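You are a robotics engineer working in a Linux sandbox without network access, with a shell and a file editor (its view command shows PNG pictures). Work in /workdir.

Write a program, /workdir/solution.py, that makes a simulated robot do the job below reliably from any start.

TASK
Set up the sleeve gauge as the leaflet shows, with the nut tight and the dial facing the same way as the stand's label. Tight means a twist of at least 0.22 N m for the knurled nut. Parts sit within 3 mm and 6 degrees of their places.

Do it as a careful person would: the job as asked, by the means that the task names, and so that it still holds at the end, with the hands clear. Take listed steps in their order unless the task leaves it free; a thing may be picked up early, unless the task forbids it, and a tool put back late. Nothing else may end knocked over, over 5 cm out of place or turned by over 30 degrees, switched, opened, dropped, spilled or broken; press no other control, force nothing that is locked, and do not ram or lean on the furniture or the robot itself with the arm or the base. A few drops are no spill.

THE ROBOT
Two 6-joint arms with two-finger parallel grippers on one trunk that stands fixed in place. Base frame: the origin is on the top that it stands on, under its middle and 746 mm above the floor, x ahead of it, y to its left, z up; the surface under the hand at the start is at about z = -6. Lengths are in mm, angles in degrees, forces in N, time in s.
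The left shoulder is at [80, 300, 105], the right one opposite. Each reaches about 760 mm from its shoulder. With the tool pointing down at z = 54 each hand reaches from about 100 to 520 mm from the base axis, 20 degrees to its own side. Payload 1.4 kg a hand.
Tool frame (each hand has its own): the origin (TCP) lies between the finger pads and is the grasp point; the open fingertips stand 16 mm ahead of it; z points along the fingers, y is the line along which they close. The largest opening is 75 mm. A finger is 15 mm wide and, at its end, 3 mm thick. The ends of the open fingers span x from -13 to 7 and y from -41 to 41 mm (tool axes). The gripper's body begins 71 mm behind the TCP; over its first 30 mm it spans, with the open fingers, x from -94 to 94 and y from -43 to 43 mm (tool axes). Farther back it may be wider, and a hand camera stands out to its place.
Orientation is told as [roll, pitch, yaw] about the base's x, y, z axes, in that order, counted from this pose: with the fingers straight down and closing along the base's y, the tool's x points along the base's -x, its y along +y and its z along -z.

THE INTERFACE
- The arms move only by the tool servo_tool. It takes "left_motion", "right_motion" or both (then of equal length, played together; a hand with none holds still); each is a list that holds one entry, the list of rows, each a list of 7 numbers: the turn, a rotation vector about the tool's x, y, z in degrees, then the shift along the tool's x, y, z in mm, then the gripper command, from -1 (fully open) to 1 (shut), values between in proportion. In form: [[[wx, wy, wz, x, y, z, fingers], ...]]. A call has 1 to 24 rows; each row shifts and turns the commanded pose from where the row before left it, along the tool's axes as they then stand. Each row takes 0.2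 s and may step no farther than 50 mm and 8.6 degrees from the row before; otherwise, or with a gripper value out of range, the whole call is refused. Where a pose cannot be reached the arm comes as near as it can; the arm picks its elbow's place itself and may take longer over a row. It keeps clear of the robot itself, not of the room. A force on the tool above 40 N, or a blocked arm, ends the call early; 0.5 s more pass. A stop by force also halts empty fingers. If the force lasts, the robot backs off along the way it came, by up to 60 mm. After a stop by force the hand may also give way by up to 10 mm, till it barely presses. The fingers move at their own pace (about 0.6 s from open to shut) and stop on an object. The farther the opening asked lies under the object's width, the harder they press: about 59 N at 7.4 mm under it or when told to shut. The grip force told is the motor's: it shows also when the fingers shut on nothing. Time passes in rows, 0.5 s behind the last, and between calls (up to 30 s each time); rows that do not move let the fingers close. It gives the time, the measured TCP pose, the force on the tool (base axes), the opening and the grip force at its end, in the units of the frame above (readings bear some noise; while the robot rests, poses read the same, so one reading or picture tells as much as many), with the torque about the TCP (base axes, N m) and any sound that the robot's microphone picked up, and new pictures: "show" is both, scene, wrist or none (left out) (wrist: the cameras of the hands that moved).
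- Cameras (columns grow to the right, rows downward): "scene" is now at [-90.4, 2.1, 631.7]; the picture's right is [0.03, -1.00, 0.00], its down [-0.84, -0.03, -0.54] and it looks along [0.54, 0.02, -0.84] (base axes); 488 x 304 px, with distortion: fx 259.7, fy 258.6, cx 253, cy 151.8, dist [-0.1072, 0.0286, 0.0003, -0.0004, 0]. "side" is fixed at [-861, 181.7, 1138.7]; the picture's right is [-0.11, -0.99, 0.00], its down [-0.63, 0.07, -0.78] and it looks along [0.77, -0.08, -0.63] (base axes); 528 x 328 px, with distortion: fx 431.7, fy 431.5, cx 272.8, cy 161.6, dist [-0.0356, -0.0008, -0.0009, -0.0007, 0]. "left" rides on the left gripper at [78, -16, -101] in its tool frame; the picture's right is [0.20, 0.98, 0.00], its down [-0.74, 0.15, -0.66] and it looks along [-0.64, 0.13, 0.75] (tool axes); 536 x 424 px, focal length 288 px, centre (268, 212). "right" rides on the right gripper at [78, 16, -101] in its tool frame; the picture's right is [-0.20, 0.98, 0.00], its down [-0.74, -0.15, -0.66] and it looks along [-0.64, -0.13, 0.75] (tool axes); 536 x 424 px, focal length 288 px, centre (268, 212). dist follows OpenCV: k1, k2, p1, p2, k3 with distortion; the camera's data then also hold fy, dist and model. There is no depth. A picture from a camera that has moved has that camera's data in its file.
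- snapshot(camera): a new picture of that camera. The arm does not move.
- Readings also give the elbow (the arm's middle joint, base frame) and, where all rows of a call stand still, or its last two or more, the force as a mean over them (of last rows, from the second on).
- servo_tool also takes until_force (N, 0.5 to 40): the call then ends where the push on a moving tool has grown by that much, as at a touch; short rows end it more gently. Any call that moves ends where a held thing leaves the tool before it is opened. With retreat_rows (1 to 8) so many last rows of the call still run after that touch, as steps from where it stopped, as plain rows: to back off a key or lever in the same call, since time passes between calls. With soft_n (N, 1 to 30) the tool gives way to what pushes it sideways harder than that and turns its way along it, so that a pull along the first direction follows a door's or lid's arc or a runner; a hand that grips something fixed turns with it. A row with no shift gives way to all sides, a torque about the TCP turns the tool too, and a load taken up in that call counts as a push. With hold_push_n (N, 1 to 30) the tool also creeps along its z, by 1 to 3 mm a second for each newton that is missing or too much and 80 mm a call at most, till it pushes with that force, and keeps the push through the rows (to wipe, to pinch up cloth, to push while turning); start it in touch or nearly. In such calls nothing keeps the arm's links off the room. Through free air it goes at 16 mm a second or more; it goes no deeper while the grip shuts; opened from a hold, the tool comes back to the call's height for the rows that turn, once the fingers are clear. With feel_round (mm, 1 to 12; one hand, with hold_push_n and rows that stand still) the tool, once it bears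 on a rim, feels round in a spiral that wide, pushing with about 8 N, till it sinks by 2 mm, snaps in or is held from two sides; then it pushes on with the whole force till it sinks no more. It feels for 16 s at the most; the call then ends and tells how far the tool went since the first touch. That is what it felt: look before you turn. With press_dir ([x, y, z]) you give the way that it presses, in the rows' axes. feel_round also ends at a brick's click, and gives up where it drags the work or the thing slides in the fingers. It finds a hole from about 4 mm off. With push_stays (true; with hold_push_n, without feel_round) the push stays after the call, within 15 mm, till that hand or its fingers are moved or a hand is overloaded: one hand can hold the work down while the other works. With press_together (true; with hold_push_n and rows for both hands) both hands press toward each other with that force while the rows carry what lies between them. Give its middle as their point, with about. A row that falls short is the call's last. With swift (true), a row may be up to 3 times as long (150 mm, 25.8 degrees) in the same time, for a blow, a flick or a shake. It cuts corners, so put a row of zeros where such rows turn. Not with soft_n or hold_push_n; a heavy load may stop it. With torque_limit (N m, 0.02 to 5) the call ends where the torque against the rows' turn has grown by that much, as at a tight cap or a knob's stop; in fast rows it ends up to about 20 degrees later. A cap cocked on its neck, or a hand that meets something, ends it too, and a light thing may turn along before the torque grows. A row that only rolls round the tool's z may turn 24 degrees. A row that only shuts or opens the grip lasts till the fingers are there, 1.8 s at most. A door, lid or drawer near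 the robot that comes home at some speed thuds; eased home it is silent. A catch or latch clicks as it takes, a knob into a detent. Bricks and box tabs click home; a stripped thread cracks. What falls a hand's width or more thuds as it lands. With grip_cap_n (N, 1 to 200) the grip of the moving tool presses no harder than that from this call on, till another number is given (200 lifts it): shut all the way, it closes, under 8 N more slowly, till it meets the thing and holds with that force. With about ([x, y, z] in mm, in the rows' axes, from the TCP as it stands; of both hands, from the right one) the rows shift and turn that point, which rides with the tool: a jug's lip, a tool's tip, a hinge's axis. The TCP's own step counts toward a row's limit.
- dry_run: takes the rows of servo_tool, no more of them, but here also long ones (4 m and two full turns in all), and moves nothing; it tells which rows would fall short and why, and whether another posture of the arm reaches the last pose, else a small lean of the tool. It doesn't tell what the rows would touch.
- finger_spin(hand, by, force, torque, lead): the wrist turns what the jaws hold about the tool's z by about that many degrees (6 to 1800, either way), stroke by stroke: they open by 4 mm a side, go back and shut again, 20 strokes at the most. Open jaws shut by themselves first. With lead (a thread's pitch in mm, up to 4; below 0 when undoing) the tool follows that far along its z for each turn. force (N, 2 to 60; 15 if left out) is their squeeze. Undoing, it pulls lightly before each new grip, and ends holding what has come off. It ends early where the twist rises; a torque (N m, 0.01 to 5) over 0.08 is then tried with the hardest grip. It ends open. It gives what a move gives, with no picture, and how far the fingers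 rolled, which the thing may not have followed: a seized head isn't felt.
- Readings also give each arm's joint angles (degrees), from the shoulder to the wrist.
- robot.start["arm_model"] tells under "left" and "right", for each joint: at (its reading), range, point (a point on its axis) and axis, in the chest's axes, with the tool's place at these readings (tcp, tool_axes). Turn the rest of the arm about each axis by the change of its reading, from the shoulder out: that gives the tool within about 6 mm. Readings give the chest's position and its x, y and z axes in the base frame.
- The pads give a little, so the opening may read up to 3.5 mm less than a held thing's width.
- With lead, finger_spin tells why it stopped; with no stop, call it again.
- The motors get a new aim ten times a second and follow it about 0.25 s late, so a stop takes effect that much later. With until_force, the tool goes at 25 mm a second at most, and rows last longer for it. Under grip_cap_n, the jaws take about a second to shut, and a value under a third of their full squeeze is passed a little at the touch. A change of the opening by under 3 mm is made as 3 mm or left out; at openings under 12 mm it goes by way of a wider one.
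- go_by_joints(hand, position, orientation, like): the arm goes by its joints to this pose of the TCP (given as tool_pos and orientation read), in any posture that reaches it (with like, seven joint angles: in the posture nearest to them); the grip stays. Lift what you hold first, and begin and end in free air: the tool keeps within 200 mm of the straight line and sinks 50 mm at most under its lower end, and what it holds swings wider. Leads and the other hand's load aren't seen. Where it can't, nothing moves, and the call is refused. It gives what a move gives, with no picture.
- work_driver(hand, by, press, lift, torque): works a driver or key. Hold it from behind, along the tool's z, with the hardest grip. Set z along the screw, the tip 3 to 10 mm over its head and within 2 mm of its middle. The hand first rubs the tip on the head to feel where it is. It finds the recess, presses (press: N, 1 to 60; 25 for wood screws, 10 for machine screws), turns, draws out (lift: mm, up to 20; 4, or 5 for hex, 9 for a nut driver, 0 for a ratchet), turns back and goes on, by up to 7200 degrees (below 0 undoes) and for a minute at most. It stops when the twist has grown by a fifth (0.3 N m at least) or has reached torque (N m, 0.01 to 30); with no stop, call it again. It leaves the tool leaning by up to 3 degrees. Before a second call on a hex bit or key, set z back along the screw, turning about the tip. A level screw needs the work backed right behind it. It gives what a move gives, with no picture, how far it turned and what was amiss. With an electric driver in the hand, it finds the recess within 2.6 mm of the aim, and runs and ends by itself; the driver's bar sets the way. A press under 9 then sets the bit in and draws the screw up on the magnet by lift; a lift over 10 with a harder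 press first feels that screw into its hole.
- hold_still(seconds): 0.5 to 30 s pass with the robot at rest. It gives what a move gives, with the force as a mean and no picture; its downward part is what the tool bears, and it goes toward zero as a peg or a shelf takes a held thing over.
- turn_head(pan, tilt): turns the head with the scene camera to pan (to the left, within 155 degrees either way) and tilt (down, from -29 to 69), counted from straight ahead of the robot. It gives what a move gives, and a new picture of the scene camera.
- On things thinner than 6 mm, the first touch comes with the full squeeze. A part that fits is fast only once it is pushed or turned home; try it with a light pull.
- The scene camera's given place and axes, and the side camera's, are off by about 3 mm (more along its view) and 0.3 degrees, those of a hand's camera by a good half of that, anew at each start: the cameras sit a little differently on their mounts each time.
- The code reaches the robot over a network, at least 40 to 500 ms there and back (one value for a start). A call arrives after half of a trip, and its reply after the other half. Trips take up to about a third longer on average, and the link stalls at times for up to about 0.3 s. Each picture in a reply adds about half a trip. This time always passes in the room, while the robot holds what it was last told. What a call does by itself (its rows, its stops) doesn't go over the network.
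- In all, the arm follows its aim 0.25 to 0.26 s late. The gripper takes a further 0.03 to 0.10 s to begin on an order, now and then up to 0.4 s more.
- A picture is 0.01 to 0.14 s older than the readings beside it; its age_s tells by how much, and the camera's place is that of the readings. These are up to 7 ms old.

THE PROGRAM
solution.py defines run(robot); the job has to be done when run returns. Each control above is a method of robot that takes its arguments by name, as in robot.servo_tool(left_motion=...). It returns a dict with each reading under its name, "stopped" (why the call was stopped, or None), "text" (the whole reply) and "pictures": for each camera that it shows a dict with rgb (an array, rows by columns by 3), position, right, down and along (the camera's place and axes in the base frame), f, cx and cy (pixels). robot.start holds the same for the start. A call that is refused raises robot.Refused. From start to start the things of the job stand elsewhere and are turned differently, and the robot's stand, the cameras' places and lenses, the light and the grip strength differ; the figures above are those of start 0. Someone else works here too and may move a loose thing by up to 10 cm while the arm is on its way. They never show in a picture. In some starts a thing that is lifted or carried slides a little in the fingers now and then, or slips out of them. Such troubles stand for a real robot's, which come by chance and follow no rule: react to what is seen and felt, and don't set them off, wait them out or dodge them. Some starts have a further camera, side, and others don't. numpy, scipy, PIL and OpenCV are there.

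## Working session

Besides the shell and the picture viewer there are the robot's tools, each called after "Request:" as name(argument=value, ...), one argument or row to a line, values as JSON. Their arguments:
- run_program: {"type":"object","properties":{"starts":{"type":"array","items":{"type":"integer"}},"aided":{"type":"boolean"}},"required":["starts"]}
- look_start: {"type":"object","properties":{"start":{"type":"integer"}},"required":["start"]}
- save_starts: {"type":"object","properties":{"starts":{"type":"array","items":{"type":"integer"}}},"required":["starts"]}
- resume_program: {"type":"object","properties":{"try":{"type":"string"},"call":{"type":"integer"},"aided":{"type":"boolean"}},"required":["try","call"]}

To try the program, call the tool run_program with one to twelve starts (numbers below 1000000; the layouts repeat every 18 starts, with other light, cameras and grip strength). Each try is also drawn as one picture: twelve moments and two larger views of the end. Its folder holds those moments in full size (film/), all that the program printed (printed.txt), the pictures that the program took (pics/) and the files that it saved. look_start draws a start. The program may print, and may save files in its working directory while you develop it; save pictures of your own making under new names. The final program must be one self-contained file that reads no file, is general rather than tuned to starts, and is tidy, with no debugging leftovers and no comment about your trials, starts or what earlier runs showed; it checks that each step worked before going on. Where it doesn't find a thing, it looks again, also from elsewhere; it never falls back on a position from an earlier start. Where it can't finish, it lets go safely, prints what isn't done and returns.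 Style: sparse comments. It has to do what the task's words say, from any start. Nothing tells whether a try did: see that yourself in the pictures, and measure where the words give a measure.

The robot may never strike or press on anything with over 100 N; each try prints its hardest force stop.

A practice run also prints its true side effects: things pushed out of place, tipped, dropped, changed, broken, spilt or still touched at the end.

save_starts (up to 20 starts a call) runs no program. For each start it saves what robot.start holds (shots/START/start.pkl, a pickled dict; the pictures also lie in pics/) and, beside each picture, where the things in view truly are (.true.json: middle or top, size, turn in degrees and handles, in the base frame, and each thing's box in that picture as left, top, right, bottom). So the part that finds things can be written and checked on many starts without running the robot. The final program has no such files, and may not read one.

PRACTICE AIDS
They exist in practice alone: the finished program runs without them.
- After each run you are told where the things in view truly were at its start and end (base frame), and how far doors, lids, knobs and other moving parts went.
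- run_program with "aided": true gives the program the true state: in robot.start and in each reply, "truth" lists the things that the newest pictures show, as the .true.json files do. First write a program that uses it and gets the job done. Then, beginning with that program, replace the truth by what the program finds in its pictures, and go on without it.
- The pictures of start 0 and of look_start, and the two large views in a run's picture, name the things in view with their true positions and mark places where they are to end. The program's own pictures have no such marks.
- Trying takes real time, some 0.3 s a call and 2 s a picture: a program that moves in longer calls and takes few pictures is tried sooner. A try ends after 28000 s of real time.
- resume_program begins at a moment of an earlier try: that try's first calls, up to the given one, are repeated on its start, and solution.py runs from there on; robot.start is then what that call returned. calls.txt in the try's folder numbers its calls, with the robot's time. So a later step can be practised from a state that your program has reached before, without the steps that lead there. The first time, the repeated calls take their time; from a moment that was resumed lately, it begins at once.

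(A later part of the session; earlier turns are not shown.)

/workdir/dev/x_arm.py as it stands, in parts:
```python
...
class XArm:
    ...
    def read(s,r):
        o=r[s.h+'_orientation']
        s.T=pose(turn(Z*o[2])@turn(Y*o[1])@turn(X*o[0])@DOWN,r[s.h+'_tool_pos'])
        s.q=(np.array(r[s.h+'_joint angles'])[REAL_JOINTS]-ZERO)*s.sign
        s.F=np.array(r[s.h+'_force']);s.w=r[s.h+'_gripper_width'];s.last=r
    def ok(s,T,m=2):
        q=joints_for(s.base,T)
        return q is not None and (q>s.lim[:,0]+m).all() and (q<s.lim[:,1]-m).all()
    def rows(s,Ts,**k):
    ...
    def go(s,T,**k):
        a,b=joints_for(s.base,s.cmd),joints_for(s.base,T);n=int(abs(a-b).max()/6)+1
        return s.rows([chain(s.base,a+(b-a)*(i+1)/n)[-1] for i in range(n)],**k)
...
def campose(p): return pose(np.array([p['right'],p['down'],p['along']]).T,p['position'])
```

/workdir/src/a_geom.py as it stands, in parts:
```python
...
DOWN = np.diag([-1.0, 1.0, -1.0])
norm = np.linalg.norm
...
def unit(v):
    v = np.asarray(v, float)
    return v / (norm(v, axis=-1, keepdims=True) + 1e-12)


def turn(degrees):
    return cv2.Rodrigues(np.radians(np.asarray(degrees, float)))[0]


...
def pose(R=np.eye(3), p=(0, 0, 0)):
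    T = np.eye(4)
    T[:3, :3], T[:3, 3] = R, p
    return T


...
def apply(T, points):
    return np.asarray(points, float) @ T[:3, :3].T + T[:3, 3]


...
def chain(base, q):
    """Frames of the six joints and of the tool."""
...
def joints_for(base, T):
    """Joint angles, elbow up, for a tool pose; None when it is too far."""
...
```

```bash
cd /workdir; cat $(ls -d runs/* | tail -1)/printed.txt | grep -v ^left
```

```text
[  0.5  26.1 -18.1  -6.3   0.5  -0.7] [  0.47  26.13 -18.19  -6.25   0.52  -0.67] [[-148.  -88.  -88. -178.  -88. -118.]
 [ 173.  118.   85.   -2.   88.  118.]]
zero t 0.8 err [0.  0.  0.  0.  0.3 0. ] dq [ 0.04  0.   -0.   -0.    0.   -0.04] F [-0.3  0.3  0.4]
zero t 1.6 err [0.  0.  0.  0.  0.3 0. ] dq [ 0.04  0.   -0.   -0.    0.   -0.04] F [ 0.5 -0.3  0.3]
zero t 2.3 err [0.  0.  0.  0.  0.3 0. ] dq [ 0.04  0.   -0.   -0.    0.   -0.04] F [ 0.6 -0.1 -0.3]
go t 4.1 err [-0.29  1.1  -0.1  -4.    0.5  -2.  ] dq [ 0.22  0.3   0.22  0.54  0.42 -0.32] F [ 0.  -2.1 -0.9]
zero t 5.3 err [-0.29  1.1  -0.1  -4.1   0.5  -2.2 ] dq [ 0.23  0.28  0.3   0.48  0.42 -0.33] F [ 0.  -0.5  0. ]
zero t 6.5 err [-0.29  1.1  -0.1  -4.1   0.5  -2.2 ] dq [ 0.23  0.28  0.3   0.48  0.42 -0.33] F [-0.7 -0.1 -0.8]
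zero t 7.6 err [-0.29  1.1  -0.1  -4.1   0.5  -2.2 ] dq [ 0.23  0.28  0.3   0.48  0.42 -0.33] F [-0.6 -0.3 -1.2]
[1. 0. 0.] t 8.4 err [-0.05  0.89 -0.   -4.2   0.5  -1.4 ] dq [ 0.22 -0.04  0.52  0.27  0.48 -0.22] F [-3.6 -2.5 -0.9]
[1. 0. 0.] t 9.2 err [-0.05  0.89 -0.1  -4.9   0.1  -1.3 ] dq [ 0.22 -0.24  0.79  0.21  0.48 -0.32] F [ 0.  -0.8  0.2]
[1. 0. 0.] t 10.0 err [-0.05  0.89 -0.1  -6.2  -0.1  -1.3 ] dq [ 0.31 -0.54  1.22  0.07  0.48 -0.41] F [-2.7 -2.4 -1.6]
[1. 0. 0.] t 10.7 err [ 0.25  0.37 -0.1  -4.8   1.    0.4 ] dq [ 0.35 -0.67  0.91 -0.08  0.42 -0.45] F [-2.4 -1.  -0.9]
[1. 0. 0.] t 11.5 err [ 0.43  0.25 -0.2  -4.    1.4   1.1 ] dq [ 0.28 -0.65  0.69 -0.09  0.5  -0.48] F [-4.6 -1.8 -2.1]
[1. 0. 0.] t 12.3 err [ 0.53  0.08 -0.1  -4.2   1.    1.6 ] dq [ 0.26 -0.94  0.97 -0.28  0.48 -0.36] F [-2.5 -1.7 -1.8]
[-1. -0. -0.] t 13.0 err [ 0.53  0.08 -0.1  -2.8   1.2   1.6 ] dq [ 0.17 -0.62  0.5  -0.13  0.48 -0.27] F [-0.6 -1.2 -0.6]
[-1. -0. -0.] t 13.8 err [ 0.53  0.08 -0.1  -1.5   1.4   1.6 ] dq [ 0.08 -0.32  0.07  0.01  0.48 -0.18] F [-0.1 -0.5  0.1]
[-1. -0. -0.] t 14.6 err [ 0.53  0.08  0.   -0.3   1.7   1.3 ] dq [ 0.03 -0.03 -0.28  0.07  0.48 -0.03] F [1.2 0.7 0.6]
[-1. -0. -0.] t 15.4 err [ 0.25  0.37  0.1  -0.6   1.4   0.  ] dq [ 0.05  0.25 -0.32  0.24  0.42  0.05] F [2.  1.7 2.4]
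[-1. -0. -0.] t 16.1 err [-0.    0.81  0.1  -0.9  -0.1  -2.  ] dq [-0.12  0.43 -0.04  0.27  0.46  0.22] F [2.5 1.5 0.9]
[-1. -0. -0.] t 17.0 err [-0.34  1.19 -0.   -0.8  -0.7  -4.  ] dq [-0.2   0.84 -0.07  0.4   0.42  0.2 ] F [ 1.  -0.4  0.2]
[0. 1. 0.] t 17.8 err [-0.2   1.15 -0.   -1.7  -1.2  -4.  ] dq [-0.22  0.47  0.44  0.15  0.51  0.22] F [ 1.5  1.3 -0.1]
[0. 1. 0.] t 18.6 err [-0.34  1.19 -0.   -2.4  -1.6  -4.  ] dq [-0.17  0.38  0.59  0.2   0.42  0.17] F [-1.2 -0.9 -0.9]
[0. 1. 0.] t 19.3 err [-0.1   0.98 -0.   -2.1  -2.   -3.2 ] dq [-0.27  0.08  0.78 -0.01  0.49  0.27] F [-0.2 -1.4 -0.4]
[0. 1. 0.] t 20.1 err [-0.    0.81 -0.   -1.6  -2.   -2.3 ] dq [-0.31 -0.01  0.66 -0.    0.47  0.31] F [-1.2 -0.7 -1.4]
[0. 1. 0.] t 20.9 err [ 0.1   0.63 -0.   -2.2  -1.9  -1.6 ] dq [-0.23 -0.31  0.9  -0.14  0.45  0.23] F [-0.7 -1.9 -0.9]
[0. 1. 0.] t 21.6 err [ 0.15  0.55 -0.   -2.4  -2.6  -1.4 ] dq [-0.29 -0.55  1.19 -0.29  0.44  0.29] F [-1.7 -1.8 -0.9]
[-0. -1. -0.] t 22.4 err [ 0.15  0.55 -0.   -2.2  -1.2  -1.2 ] dq [-0.14 -0.29  0.77 -0.13  0.44  0.14] F [ 0.4  0.3 -0.2]
[-0. -1. -0.] t 23.2 err [ 0.15  0.55 -0.2  -1.5  -0.7  -1.1 ] dq [-0.17 -0.08  0.44 -0.01  0.44 -0.03] F [-1.  -1.  -1.4]
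[-0. -1. -0.] t 23.9 err [ 0.15  0.55 -0.1  -1.7   1.1  -1.1 ] dq [ 0.08  0.15  0.1   0.1   0.44 -0.18] F [ 0.6  0.4 -1.9]
[-0. -1. -0.] t 24.8 err [ 0.15  0.55 -0.2  -1.2   2.   -1.1 ] dq [ 0.13  0.38 -0.23  0.2   0.44 -0.33] F [1.6 1.5 1.5]
[-0. -1. -0.] t 25.6 err [ 0.1   0.63 -0.2  -1.4   2.7  -2.  ] dq [ 0.23  0.53 -0.21  0.14  0.45 -0.43] F [2.3 2.1 1.2]
[-0. -1. -0.] t 26.4 err [ 0.05  0.72 -0.2  -1.5   3.   -2.2 ] dq [ 0.27  0.65 -0.32  0.23  0.46 -0.47] F [4.2 3.3 1.7]
[-0. -0. -1.] t 27.1 err [-0.1   0.98 -0.2  -2.2   2.7  -2.  ] dq [ 0.28  0.77 -0.49  0.57  0.5  -0.48] F [1.7 2.3 0.9]
[-0. -0. -1.] t 27.9 err [-0.24  1.02 -0.2  -2.6   2.3  -2.3 ] dq [ 0.31  0.74 -0.36  0.58  0.41 -0.51] F [3.3 2.6 2. ]
[-0. -0. -1.] t 28.7 err [-0.15  1.07 -0.2  -2.8   2.   -2.5 ] dq [ 0.25  0.65 -0.18  0.48  0.51 -0.45] F [3.8 3.5 0.9]
[-0. -0. -1.] t 29.4 err [-0.29  1.1  -0.2  -2.7   1.7  -2.  ] dq [ 0.24  0.75 -0.42  0.73  0.42 -0.44] F [2.9 3.  2. ]
[-0. -0. -1.] t 30.2 err [-0.29  1.1  -0.2  -2.4   1.6  -1.6 ] dq [ 0.2   0.8  -0.58  0.84  0.42 -0.4 ] F [1.5 1.2 1.2]
[-0. -0. -1.] t 31.0 err [-0.15  1.07 -0.2  -2.1   2.   -2.3 ] dq [ 0.19  0.8  -0.44  0.59  0.5  -0.39] F [1.6 1.1 1.1]
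[0. 0. 1.] t 31.7 err [-0.24  1.02 -0.2  -2.1   2.   -3.7 ] dq [ 0.23  0.79 -0.11  0.28  0.41 -0.43] F [1.1 1.4 0.3]
[0. 0. 1.] t 32.5 err [-0.29  1.1  -0.2  -2.2   1.9  -5.2 ] dq [ 0.22  0.83  0.2   0.04  0.42 -0.42] F [-0.2  0.3 -0.4]
[0. 0. 1.] t 33.3 err [-0.29  1.1  -0.2  -2.2   1.9  -6.5 ] dq [ 0.22  0.8   0.53 -0.27  0.42 -0.42] F [1.5 1.2 0.1]
[0. 0. 1.] t 34.1 err [-0.29  1.1  -0.2  -2.3   1.9  -7.9 ] dq [ 0.23  0.75  0.92 -0.61  0.42 -0.43] F [-0.5  0.2 -0.7]
[0. 0. 1.] t 34.8 err [-0.05  0.89 -0.2  -1.5   2.3  -6.7 ] dq [ 0.18  0.67  0.72 -0.63  0.48 -0.38] F [-0.5  0.5 -1.2]
[0. 0. 1.] t 35.6 err [ 0.05  0.72 -0.2  -1.    2.7  -6.5 ] dq [ 0.19  0.62  0.71 -0.77  0.46 -0.39] F [-0.6 -0.7 -0.1]
dither t 38.0 err [-0.29  0.3  -0.3  -0.6   0.6  -3.5 ] dq [ 0.12  0.3   0.44 -0.33 -0.06 -0.42] F [0.7 0.8 0.4]
dither t 40.4 err [-0.34  0.38  0.1  -0.5  -0.4  -2.7 ] dq [ 0.03  0.3   0.27 -0.07 -0.05  0.07] F [-0.6 -0.6  0.1]
dither t 44.3 err [-0.37  0.25  0.   -0.5  -0.5  -1.4 ] dq [ 0.05  0.22  0.07  0.12 -0.16 -0.05] F [0.5 0.3 0.2]
dither t 48.3 err [-0.32  0.16 -0.2  -1.    0.2  -1.6 ] dq [ 0.16  0.11  0.26 -0.05 -0.17 -0.36] F [ 0.2 -0.2 -0.4]
dither t 52.3 err [-0.19  0.12 -0.1  -0.8   0.2  -1.3 ] dq [ 0.12  0.05  0.26 -0.1  -0.08 -0.22] F [-0.5 -1.4 -0.3]
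down t 53.2 err [ 0.05 -0.09 -0.    0.2   1.6   4.8 ] dq [ 0.18  0.05 -1.19  1.04 -0.01 -0.18] F [1.  1.9 1.3]
hold t 56.8 err [-0.  -0.  -0.1  0.   0.6  4.2] dq [ 0.06 -0.01 -0.94  0.95 -0.   -0.16] F [0.2 0.4 1.6]
low t 58.6 err [-0.2 -0.7 -0.   0.7  1.6  5.3] dq [ 0.47 -0.8  -0.5   0.65 -0.32 -0.47] F [0.5 0.3 1.3]
STOP stopped in row 9 (right hand): the force on the tool changed by as much as was asked; the commanded pose now lies on the row's line, as far along as the tool got
touch t 60.9 err [-0.3 -0.2 -0.  -1.1  1.2 15.5] dq [ 0.47 -2.03 -1.6   3.49 -0.33 -0.47] F [-0.4 -0.4  0.6]
clock: 60.9
right_tool_pos: [298.9, -248.8, 10.5]
right_orientation: [-0.3, -0.2, 0.0]
right_force: [-0.4, -0.4, 0.6]
right_moment: [0.01, -0.01, -0.02]
right_gripper_width: 0.0
right_gripper_force: 42.3
right_joint angles: [10.4, 9.2, 0.0, 121.6, 49.1, 90.3, 10.4]
right_elbow: [120.8, -289.0, 366.0]
right joints allow a turn about the tool's z of: [110.0, -130.0]
chest position: [0.0, -0.0, 105.1]
chest axes: [[1.0, 0.0, 0.0], [0.0, 1.0, 0.0], [0.0, 0.0, 1.0]]
head pan, tilt: [1.7, 57.3]
stopped in row 9 (right hand): the force on the tool changed by as much as was asked; the commanded pose now lies on the row's line, as far along as the tool got
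zero t 61.7 err [-0.3 -0.2 -0.  -1.1  1.2 15.4] dq [ 0.47 -2.02 -1.59  3.46 -0.33 -0.47] F [ 0.4 -0.3  0.6]
[ 298.9 -248.8   10.4]
zero t 62.5 err [-0.3 -0.2 -0.  -1.1  1.2 15.4] dq [ 0.47 -2.02 -1.59  3.46 -0.33 -0.47] F [-0.5  0.9  0.5]
[ 298.9 -248.8   10.4]
up30 t 63.2 err [-0.4  0.4 -0.1 -3.3  0.2  9.5] dq [ 0.33 -1.06 -1.04  2.57 -0.32 -0.43] F [-0.1  0.8 -1.4]
[ 296.7 -249.8   34.5]
```

```bash
cd /workdir; cat > dev/x_collect.py <<'E'
def run(robot):
    rng=np.random.default_rng(1)
    A={h:XArm(robot,h) for h in ('left','right')}
    log=[]
    park={h:chain(a.base,np.array([30 if h=='left' else -30,-15,15,-15,0,0.]))[-1] for h,a in A.items()}
    for h,a in A.items(): a.go(park[h])
    truth={t['name']:t for t in robot.start['truth']}
    sc=robot.snapshot(camera='scene')['pictures']['scene']
    hsv=cv2.cvtColor(sc['rgb'],cv2.COLOR_RGB2HSV)
    C=campose(sc);v,u=np.mgrid[:304,:488];d=np.stack([(u-sc['cx'])/sc['f'],(v-sc['cy'])/sc['f'],u*0+1],-1)@C[:3,:3].T
    P=C[:3,3]+d*((12-C[2,3])/d[...,2:])
    m=(abs(hsv[...,0]-100.)<14)&(hsv[...,1]>60)&(norm(P[...,:2]-[300,0],axis=-1)<260)
    S=np.median(P[m],0);print('stand',S)
    def snap(a,tag):
        a.read(robot.hold_still(seconds=.5))
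        p=robot.snapshot(camera=a.h)['pictures'][a.h]
        log.append(dict(h=a.h,tag=tag,q=a.q.copy(),T=a.T.copy(),cmd=a.cmd.copy(),pic=p,w=a.w))
    def view(a,P,dist,tilt,zmin,off=20):
        for k in range(20000):
            R=turn(unit(np.r_[rng.normal(size=2),0])*rng.uniform(0,tilt))@turn(Z*rng.uniform(-180,180))@DOWN
            cam=np.array([78,16 if a.h=='right' else -16,-101.])
            d=R@unit([-np.sin(np.radians(off)),-cam[1]/150,np.cos(np.radians(off))])
            T=pose(R,P-d*rng.uniform(*dist)-R@cam)
            w=apply(T,[[-44,0,-166],[0,0,0],[-94,0,-80],[94,0,-80]])
            if T[2,3]>zmin and a.ok(T,4) and w[:,0].max()<500+(w[:,1].max()<-90)*150 and w[:,0].min()>100: return T
    def via(a,T):
        a0,b=joints_for(a.base,a.cmd),joints_for(a.base,T);n=int(abs(a0-b).max()/5)+2;Ts=[]
        for i in range(n+1):
            q=a0+(b-a0)*i/n
            while chain(a.base,q)[-1][2,3]<150: q[2]-=1
            Ts.append(chain(a.base,q)[-1])
        a.rows(Ts+[T])
    for h,a in A.items():
        Ts=[view(a,S+[0,0,15],(220,300),32,140,24) for i in range(22)]
        for T in Ts:
            via(a,T);snap(a,'stand')
        for n,t in truth.items():
            if n in('leaflet','sleeve rest') or (t['centre'][1]>0)!=(h=='left'): continue
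            for i in range(4):
                near=norm(np.array(t['centre'])-S)<170
                T=view(a,np.array(t['centre']),(150,230 if near else 185),30,135 if near else 85)
                if T is not None: via(a,T);snap(a,n)
        via(a,park[h])
    pickle.dump((log,truth),open('log.pkl','wb'))
E
cat src/a_geom.py dev/x_arm.py dev/x_collect.py > solution.py
```

```text
(no output)
```

Request:
run_program(
  starts=[0,10],
  aided=true,
)

```text
start 0: the program ran to its end; ended at 388 s after 196 calls; force stops 0; side effects: none; picture: runs/004_start0/film.png
truly, at the start (base frame, mm): vee block middle [450.0, 109.0, 9.0], turned 19.0 degrees; test sleeve middle [322.0, 353.0, 23.0], turned -45.0 degrees; brass spacer middle [315.0, 273.0, 22.0], turned -175.0 degrees; gauge arm middle [178.0, -161.0, 0.0], turned 176.0 degrees; thick washer middle [454.0, -256.0, 19.0], turned -74.0 degrees; dial gauge middle [592.0, -152.0, 3.0], turned 57.0 degrees; knurled nut middle [201.0, 28.0, 3.0], turned -16.0 degrees; sleeve rest middle [322.0, 353.0, 5.0], turned -45.0 degrees; dial holder middle [443.0, -218.0, 9.0], turned -74.0 degrees; leaflet middle [633.0, 154.0, 127.0], turned -75.0 degrees
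truly, at the end (base frame, mm): vee block middle [450.0, 109.0, 9.0], turned 19.0 degrees; test sleeve middle [322.0, 353.0, 23.0], turned -45.0 degrees; brass spacer middle [315.0, 273.0, 22.0], turned -175.0 degrees; gauge arm middle [178.0, -161.0, 0.0], turned 176.0 degrees; thick washer middle [454.0, -256.0, 19.0], turned -74.0 degrees; dial gauge middle [592.0, -152.0, 3.0], turned 57.0 degrees; knurled nut middle [201.0, 28.0, 3.0], turned -16.0 degrees; sleeve rest middle [322.0, 353.0, 5.0], turned -45.0 degrees; dial holder middle [443.0, -218.0, 9.0], turned -74.0 degrees
stand [299.44  59.71  12.  ]

start 10: the program ran to its end; ended at 357 s after 177 calls; force stops 0; side effects: none; picture: runs/004_start10/film.png
truly, at the start (base frame, mm): vee block middle [443.0, 160.0, 9.0], turned 61.0 degrees; test sleeve middle [219.0, 170.0, 22.0], turned -79.0 degrees; brass spacer middle [439.0, 16.0, 21.0], turned -148.0 degrees; gauge arm middle [126.0, 24.0, 0.0], turned -64.0 degrees; thick washer middle [525.0, -270.0, 19.0], turned -83.0 degrees; dial gauge middle [359.0, -189.0, 3.0], turned -60.0 degrees; knurled nut middle [334.0, 137.0, 3.0], turned 21.0 degrees; dial holder middle [520.0, -230.0, 9.0], turned -83.0 degrees; sleeve rest middle [219.0, 170.0, 5.0], turned -79.0 degrees; leaflet middle [668.0, 18.0, 126.0], turned -80.0 degrees
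truly, at the end (base frame, mm): vee block middle [443.0, 160.0, 9.0], turned 61.0 degrees; test sleeve middle [219.0, 170.0, 22.0], turned -79.0 degrees; brass spacer middle [439.0, 16.0, 21.0], turned -148.0 degrees; gauge arm middle [126.0, 24.0, 0.0], turned -64.0 degrees; thick washer middle [525.0, -270.0, 19.0], turned -83.0 degrees; dial gauge middle [359.0, -189.0, 3.0], turned -60.0 degrees; knurled nut middle [334.0, 137.0, 3.0], turned 21.0 degrees; sleeve rest middle [219.0, 170.0, 5.0], turned -79.0 degrees; dial holder middle [520.0, -230.0, 9.0], turned -83.0 degrees
stand [303.59   1.01  12.  ]
```

```bash
cd /workdir; ls runs; python3 -c "
import pickle,glob
for f in sorted(glob.glob('runs/*/log.pkl')):
    l,t=pickle.load(open(f,'rb'));print(f,[(i,x['h'][0],x['tag']) for i,x in enumerate(l) if x['tag']!='stand'])
"; df -h /workdir | tail -1
```

```text
002_start0
003_start0
004_start0
004_start10
runs/004_start0/log.pkl [(22, 'l', 'test sleeve'), (23, 'l', 'test sleeve'), (24, 'l', 'test sleeve'), (25, 'l', 'test sleeve'), (26, 'l', 'brass spacer'), (27, 'l', 'brass spacer'), (28, 'l', 'brass spacer'), (29, 'l', 'brass spacer'), (52, 'r', 'thick washer'), (53, 'r', 'thick washer'), (54, 'r', 'thick washer'), (55, 'r', 'thick washer')]
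runs/004_start10/log.pkl [(22, 'l', 'test sleeve'), (23, 'l', 'test sleeve'), (24, 'l', 'test sleeve'), (25, 'l', 'test sleeve'), (48, 'r', 'thick washer'), (49, 'r', 'thick washer'), (50, 'r', 'thick washer'), (51, 'r', 'thick washer')]
/dev/vda        252G  1.5G   80G   2% /
```

```bash
cd /workdir; cat > dev/vl.py <<'E'
import sys,cv2,numpy as np,pickle
def tile(ims,cols,out):
    H=max(i.shape[0] for i in ims);W=max(i.shape[1] for i in ims)
    ims=[np.pad(i,((0,H-i.shape[0]),(0,W-i.shape[1]),(0,0))) for i in ims]
    while len(ims)%cols: ims.append(ims[0]*0)
    cv2.imwrite(out,np.vstack([np.hstack(ims[i:i+cols]) for i in range(0,len(ims),cols)]))
def lab(im,t):
    im=np.ascontiguousarray(im);cv2.putText(im,str(t),(3,14),0,.5,(0,255,255),1);return im
if __name__=='__main__':
    l,t=pickle.load(open(sys.argv[1],'rb'));sc=float(sys.argv[3])
    tile([lab(cv2.resize(l[int(i)]['pic']['rgb'][:,:,::-1],None,fx=sc,fy=sc,interpolation=cv2.INTER_CUBIC),i) for i in sys.argv[4:]],int(sys.argv[2]),'v/a.png')
E
python3 dev/vl.py runs/004_start0/log.pkl 3 1.2 0 1 2 3 4 30 31 32 52
```

```text
(no output)
```

View /workdir/v/a.png

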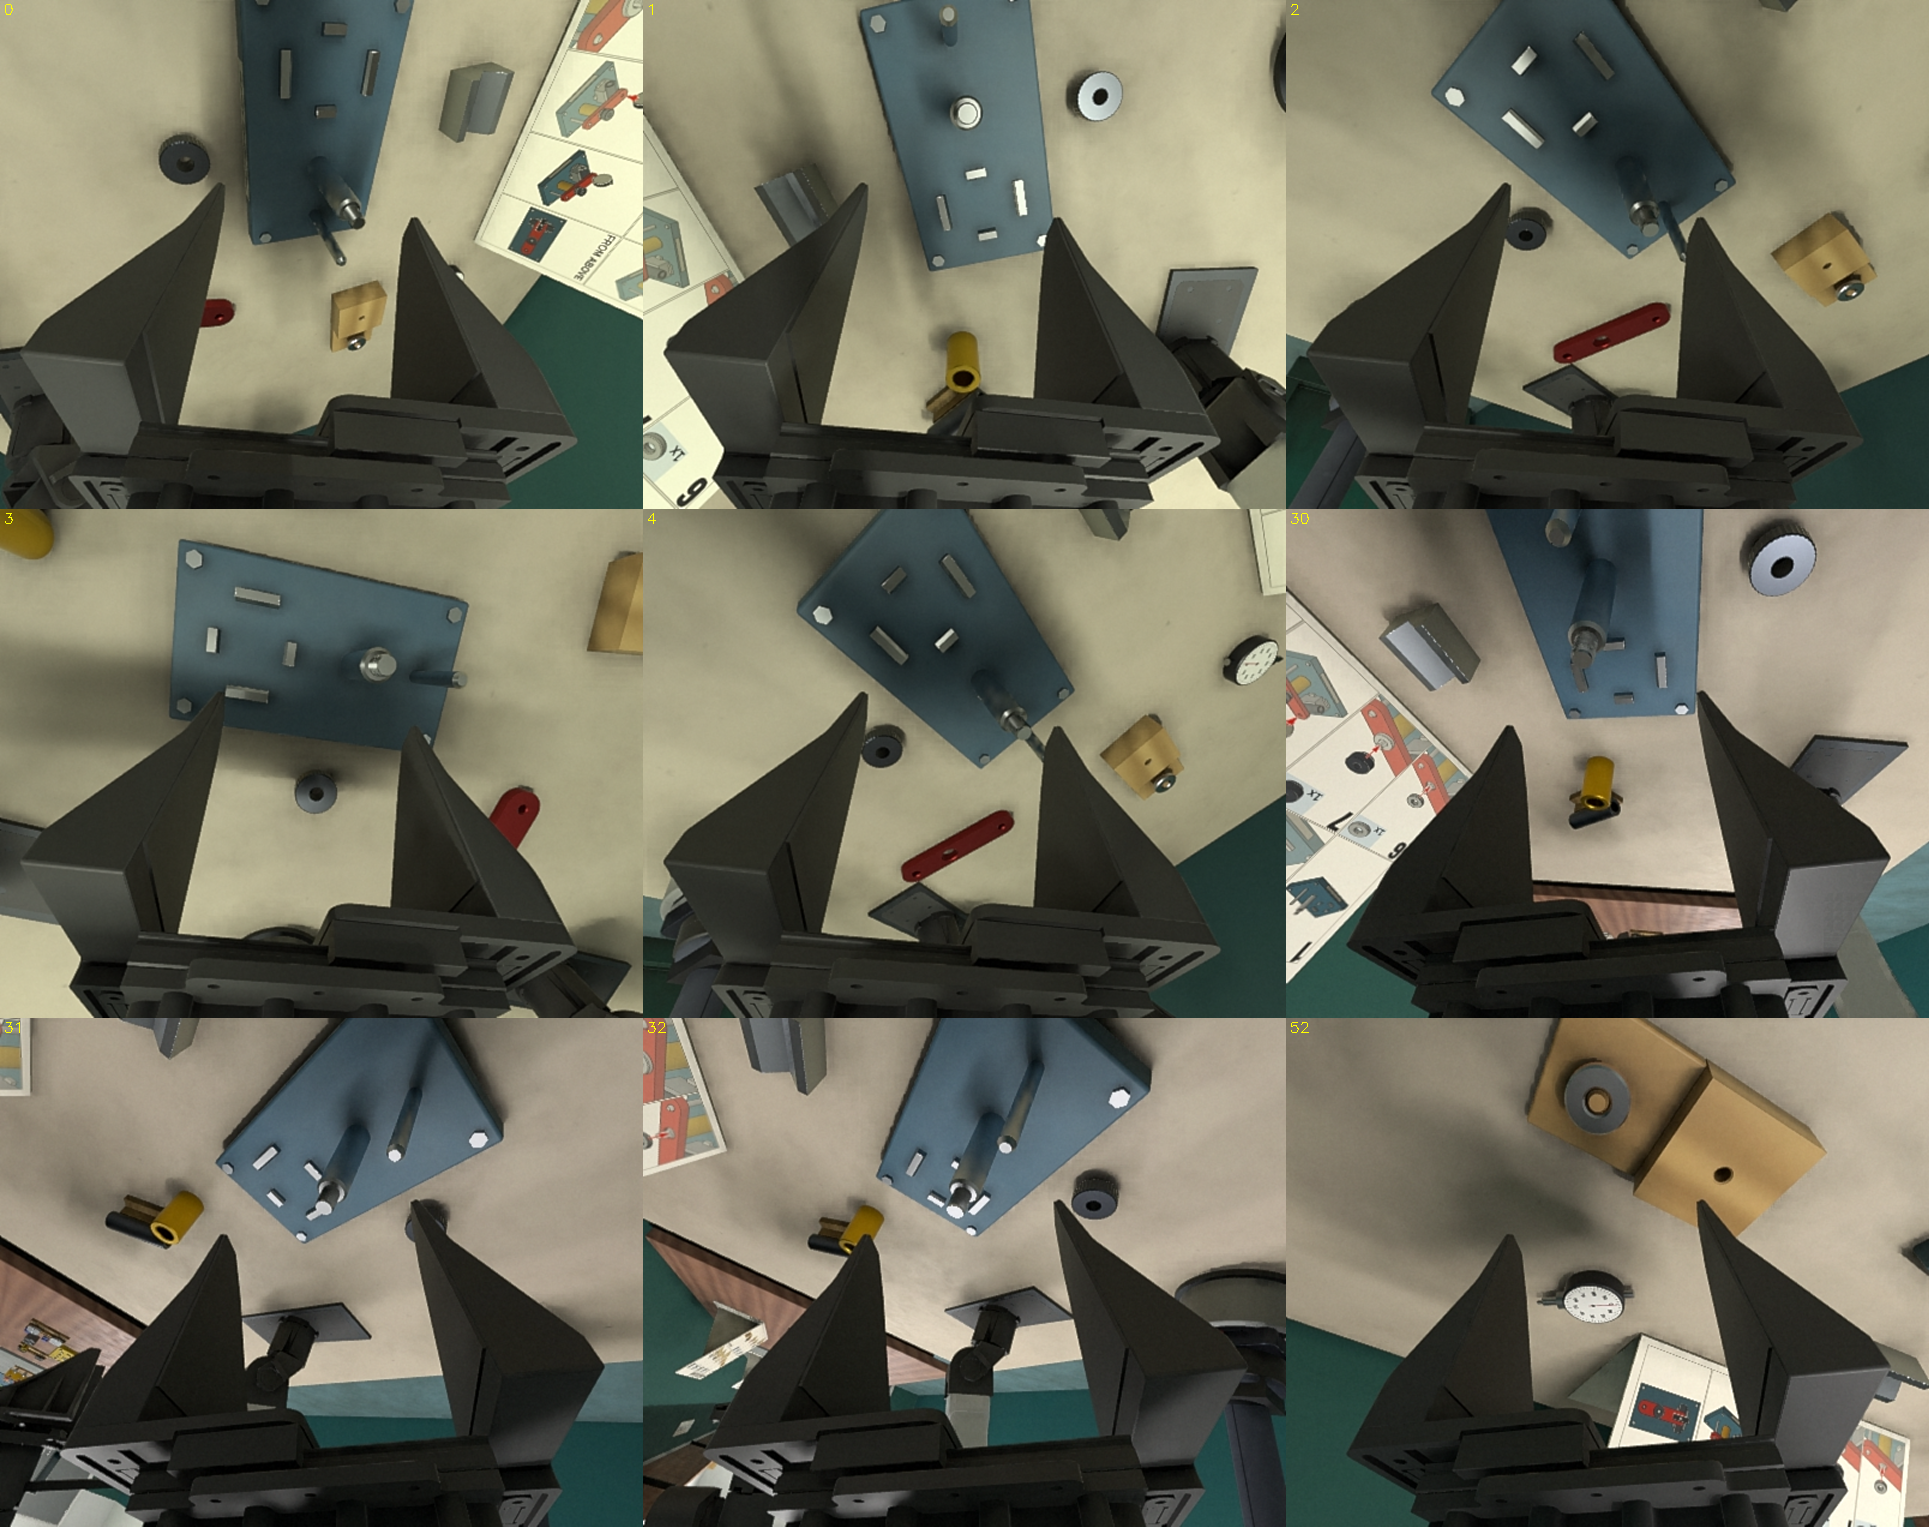

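```bash
cd /workdir; python3 - <<'E'
s=open('dev/x_collect.py').read()
s=s.replace("truth={t['name']:t for t in robot.start['truth']}\n    sc=robot.snapshot(camera='scene')['pictures']['scene']","r=robot.snapshot(camera='scene');sc=r['pictures']['scene'];truth={t['name']:t for t in r['truth']}")
s=s.replace("range(20000)","range(4000)").replace("w[:,0].max()<500+(w[:,1].max()<-90)*150 and w[:,0].min()>100","w[:,0].max()<590 and w[:,0].min()>50")
i=s.index("    for h,a in A.items():\n        Ts=")
s=s[:i]+'''    for h,a in A.items():
        for i in range(6):
            T=view(a,S+[0,-50*(i%2),75*(i%2)],(150,200) if i%2 else (220,300),40,125,24)
            if T is not None: via(a,T);snap(a,'stand')
        for n,t in truth.items():
            if n in('leaflet','sleeve rest') or (t['centre'][1]>0)!=(h=='left'): continue
            for i in range(6):
                c=np.array(t['centre'])
                T=view(a,c,(130,230),40,100 if n in('brass spacer','gauge arm') else 75,22)
                if T is not None and norm(T[:2,3]-S[:2]-[0,-60])>100: via(a,T);snap(a,n)
        via(a,park[h])
    pickle.dump((log,truth),open('log.pkl','wb'))
'''
open('dev/x_collect2.py','w').write(s)
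E
cat src/a_geom.py dev/x_arm.py dev/x_collect2.py > solution.py
```

```text
(no output)
```

Request:
run_program(
  starts=[17,8],
  aided=true,
)

```text
start 17: the program ran to its end; ended at 497 s after 207 calls; force stops 0; side effects: none; picture: runs/005_start17/film.png
truly, at the start (base frame, mm): vee block middle [148.0, 54.0, 12.0], turned 90.0 degrees; test sleeve middle [437.0, 317.0, 26.0], turned -115.0 degrees; brass spacer middle [322.0, 170.0, 24.0], turned -165.0 degrees; gauge arm middle [486.0, 2.0, 3.0], turned 72.0 degrees; thick washer middle [382.0, -280.0, 22.0], turned -97.0 degrees; dial gauge middle [179.0, -138.0, 6.0], turned -165.0 degrees; knurled nut middle [531.0, -202.0, 6.0], turned -36.0 degrees; sleeve rest middle [437.0, 317.0, 8.0], turned -115.0 degrees; dial holder middle [387.0, -240.0, 12.0], turned -97.0 degrees; leaflet middle [669.0, 126.0, 130.0], turned -73.0 degrees
truly, at the end (base frame, mm): vee block middle [148.0, 54.0, 12.0], turned 90.0 degrees; test sleeve middle [437.0, 317.0, 26.0], turned -115.0 degrees; brass spacer middle [322.0, 170.0, 24.0], turned -165.0 degrees; gauge arm middle [486.0, 2.0, 3.0], turned 72.0 degrees; thick washer middle [382.0, -280.0, 22.0], turned -97.0 degrees; dial gauge middle [179.0, -138.0, 6.0], turned -165.0 degrees; knurled nut middle [531.0, -202.0, 6.0], turned -36.0 degrees; sleeve rest middle [437.0, 317.0, 8.0], turned -115.0 degrees; dial holder middle [387.0, -240.0, 12.0], turned -97.0 degrees
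stand [329.83   7.62  12.  ]

start 8: the program ran to its end; ended at 366 s after 202 calls; force stops 0; side effects: none; picture: runs/005_start8/film.png
truly, at the start (base frame, mm): vee block middle [123.0, 172.0, 11.0], turned 137.0 degrees; test sleeve middle [197.0, 337.0, 25.0], turned -112.0 degrees; brass spacer middle [322.0, 205.0, 23.0], turned 82.0 degrees; gauge arm middle [188.0, -125.0, 2.0], turned -62.0 degrees; thick washer middle [475.0, -200.0, 21.0], turned -60.0 degrees; dial gauge middle [289.0, -193.0, 5.0], turned -123.0 degrees; knurled nut middle [167.0, 6.0, 5.0], turned 68.0 degrees; dial holder middle [455.0, -166.0, 11.0], turned -60.0 degrees; sleeve rest middle [197.0, 337.0, 7.0], turned -112.0 degrees; leaflet middle [600.0, 135.0, 128.0], turned -68.0 degrees
truly, at the end (base frame, mm): vee block middle [123.0, 172.0, 11.0], turned 137.0 degrees; test sleeve middle [197.0, 337.0, 25.0], turned -112.0 degrees; brass spacer middle [322.0, 205.0, 23.0], turned 82.0 degrees; gauge arm middle [188.0, -125.0, 2.0], turned -62.0 degrees; thick washer middle [475.0, -200.0, 21.0], turned -60.0 degrees; dial gauge middle [289.0, -193.0, 5.0], turned -123.0 degrees; knurled nut middle [167.0, 6.0, 5.0], turned 68.0 degrees; sleeve rest middle [197.0, 337.0, 7.0], turned -112.0 degrees; dial holder middle [455.0, -166.0, 11.0], turned -60.0 degrees
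stand [298.75  63.73  12.  ]
```

```bash
cd /workdir; python3 -c "
import pickle,glob
for f in sorted(glob.glob('runs/005*/log.pkl')):
    l,t=pickle.load(open(f,'rb'));print(f,' '.join(f'{i}{x[\"h\"][0]}:'+x['tag'].split()[-1] for i,x in enumerate(l)))
"
cat > dev/crops.py <<'E'
import sys;sys.path[:0]=['src','dev']
from a_geom import *
from vl import *
ims=[]
for f in ('runs/005_start17','runs/005_start8'):
    l,t=pickle.load(open(f+'/log.pkl','rb'))
    for i,x in enumerate(l):
        if x['tag'] in sys.argv[1:]:
            p=x['pic'];d=np.array(t[x['tag']]['centre'])-p['position'];z=d@p['along']
            u,v=p['cx']+p['f']*d@p['right']/z,p['cy']+p['f']*d@p['down']/z
            r=(max(t[x['tag']]['size'])/2+20)*p['f']/z
            M=np.array([[r/160,0,u-r],[0,r/160,v-r]])
            ims.append(lab(cv2.warpAffine(p['rgb'][:,:,::-1].copy(),M,(320,320),flags=cv2.WARP_INVERSE_MAP|cv2.INTER_CUBIC)[::-1,::-1],f[-2:]+' '+str(i)))
tile(ims,6,'v/a.png')
E
python3 dev/crops.py 'vee block' 'knurled nut' 'dial gauge' 'thick washer'
```

```text
runs/005_start17/log.pkl 0l:stand 1l:stand 2l:stand 3l:stand 4l:stand 5l:stand 6l:block 7l:block 8l:block 9l:block 10l:block 11l:block 12l:sleeve 13l:sleeve 14l:sleeve 15l:sleeve 16l:sleeve 17l:sleeve 18l:spacer 19l:spacer 20l:spacer 21l:spacer 22l:spacer 23l:spacer 24l:arm 25l:arm 26l:arm 27l:arm 28l:arm 29l:arm 30r:stand 31r:stand 32r:stand 33r:stand 34r:stand 35r:stand 36r:washer 37r:washer 38r:washer 39r:washer 40r:washer 41r:washer 42r:gauge 43r:gauge 44r:gauge 45r:gauge 46r:gauge 47r:gauge 48r:nut 49r:nut 50r:nut 51r:nut 52r:nut 53r:nut 54r:holder 55r:holder 56r:holder 57r:holder 58r:holder 59r:holder
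runs/005_start8/log.pkl 0l:stand 1l:stand 2l:stand 3l:stand 4l:stand 5l:stand 6l:block 7l:block 8l:block 9l:block 10l:block 11l:block 12l:sleeve 13l:sleeve 14l:sleeve 15l:sleeve 16l:sleeve 17l:sleeve 18l:spacer 19l:spacer 20l:spacer 21l:spacer 22l:spacer 23l:spacer 24l:nut 25l:nut 26l:nut 27l:nut 28l:nut 29l:nut 30r:stand 31r:stand 32r:stand 33r:stand 34r:stand 35r:stand 36r:arm 37r:arm 38r:arm 39r:arm 40r:arm 41r:arm 42r:washer 43r:washer 44r:washer 45r:washer 46r:washer 47r:washer 48r:gauge 49r:gauge 50r:gauge 51r:gauge 52r:gauge 53r:gauge 54r:holder 55r:holder 56r:holder 57r:holder 58r:holder 59r:holder
```

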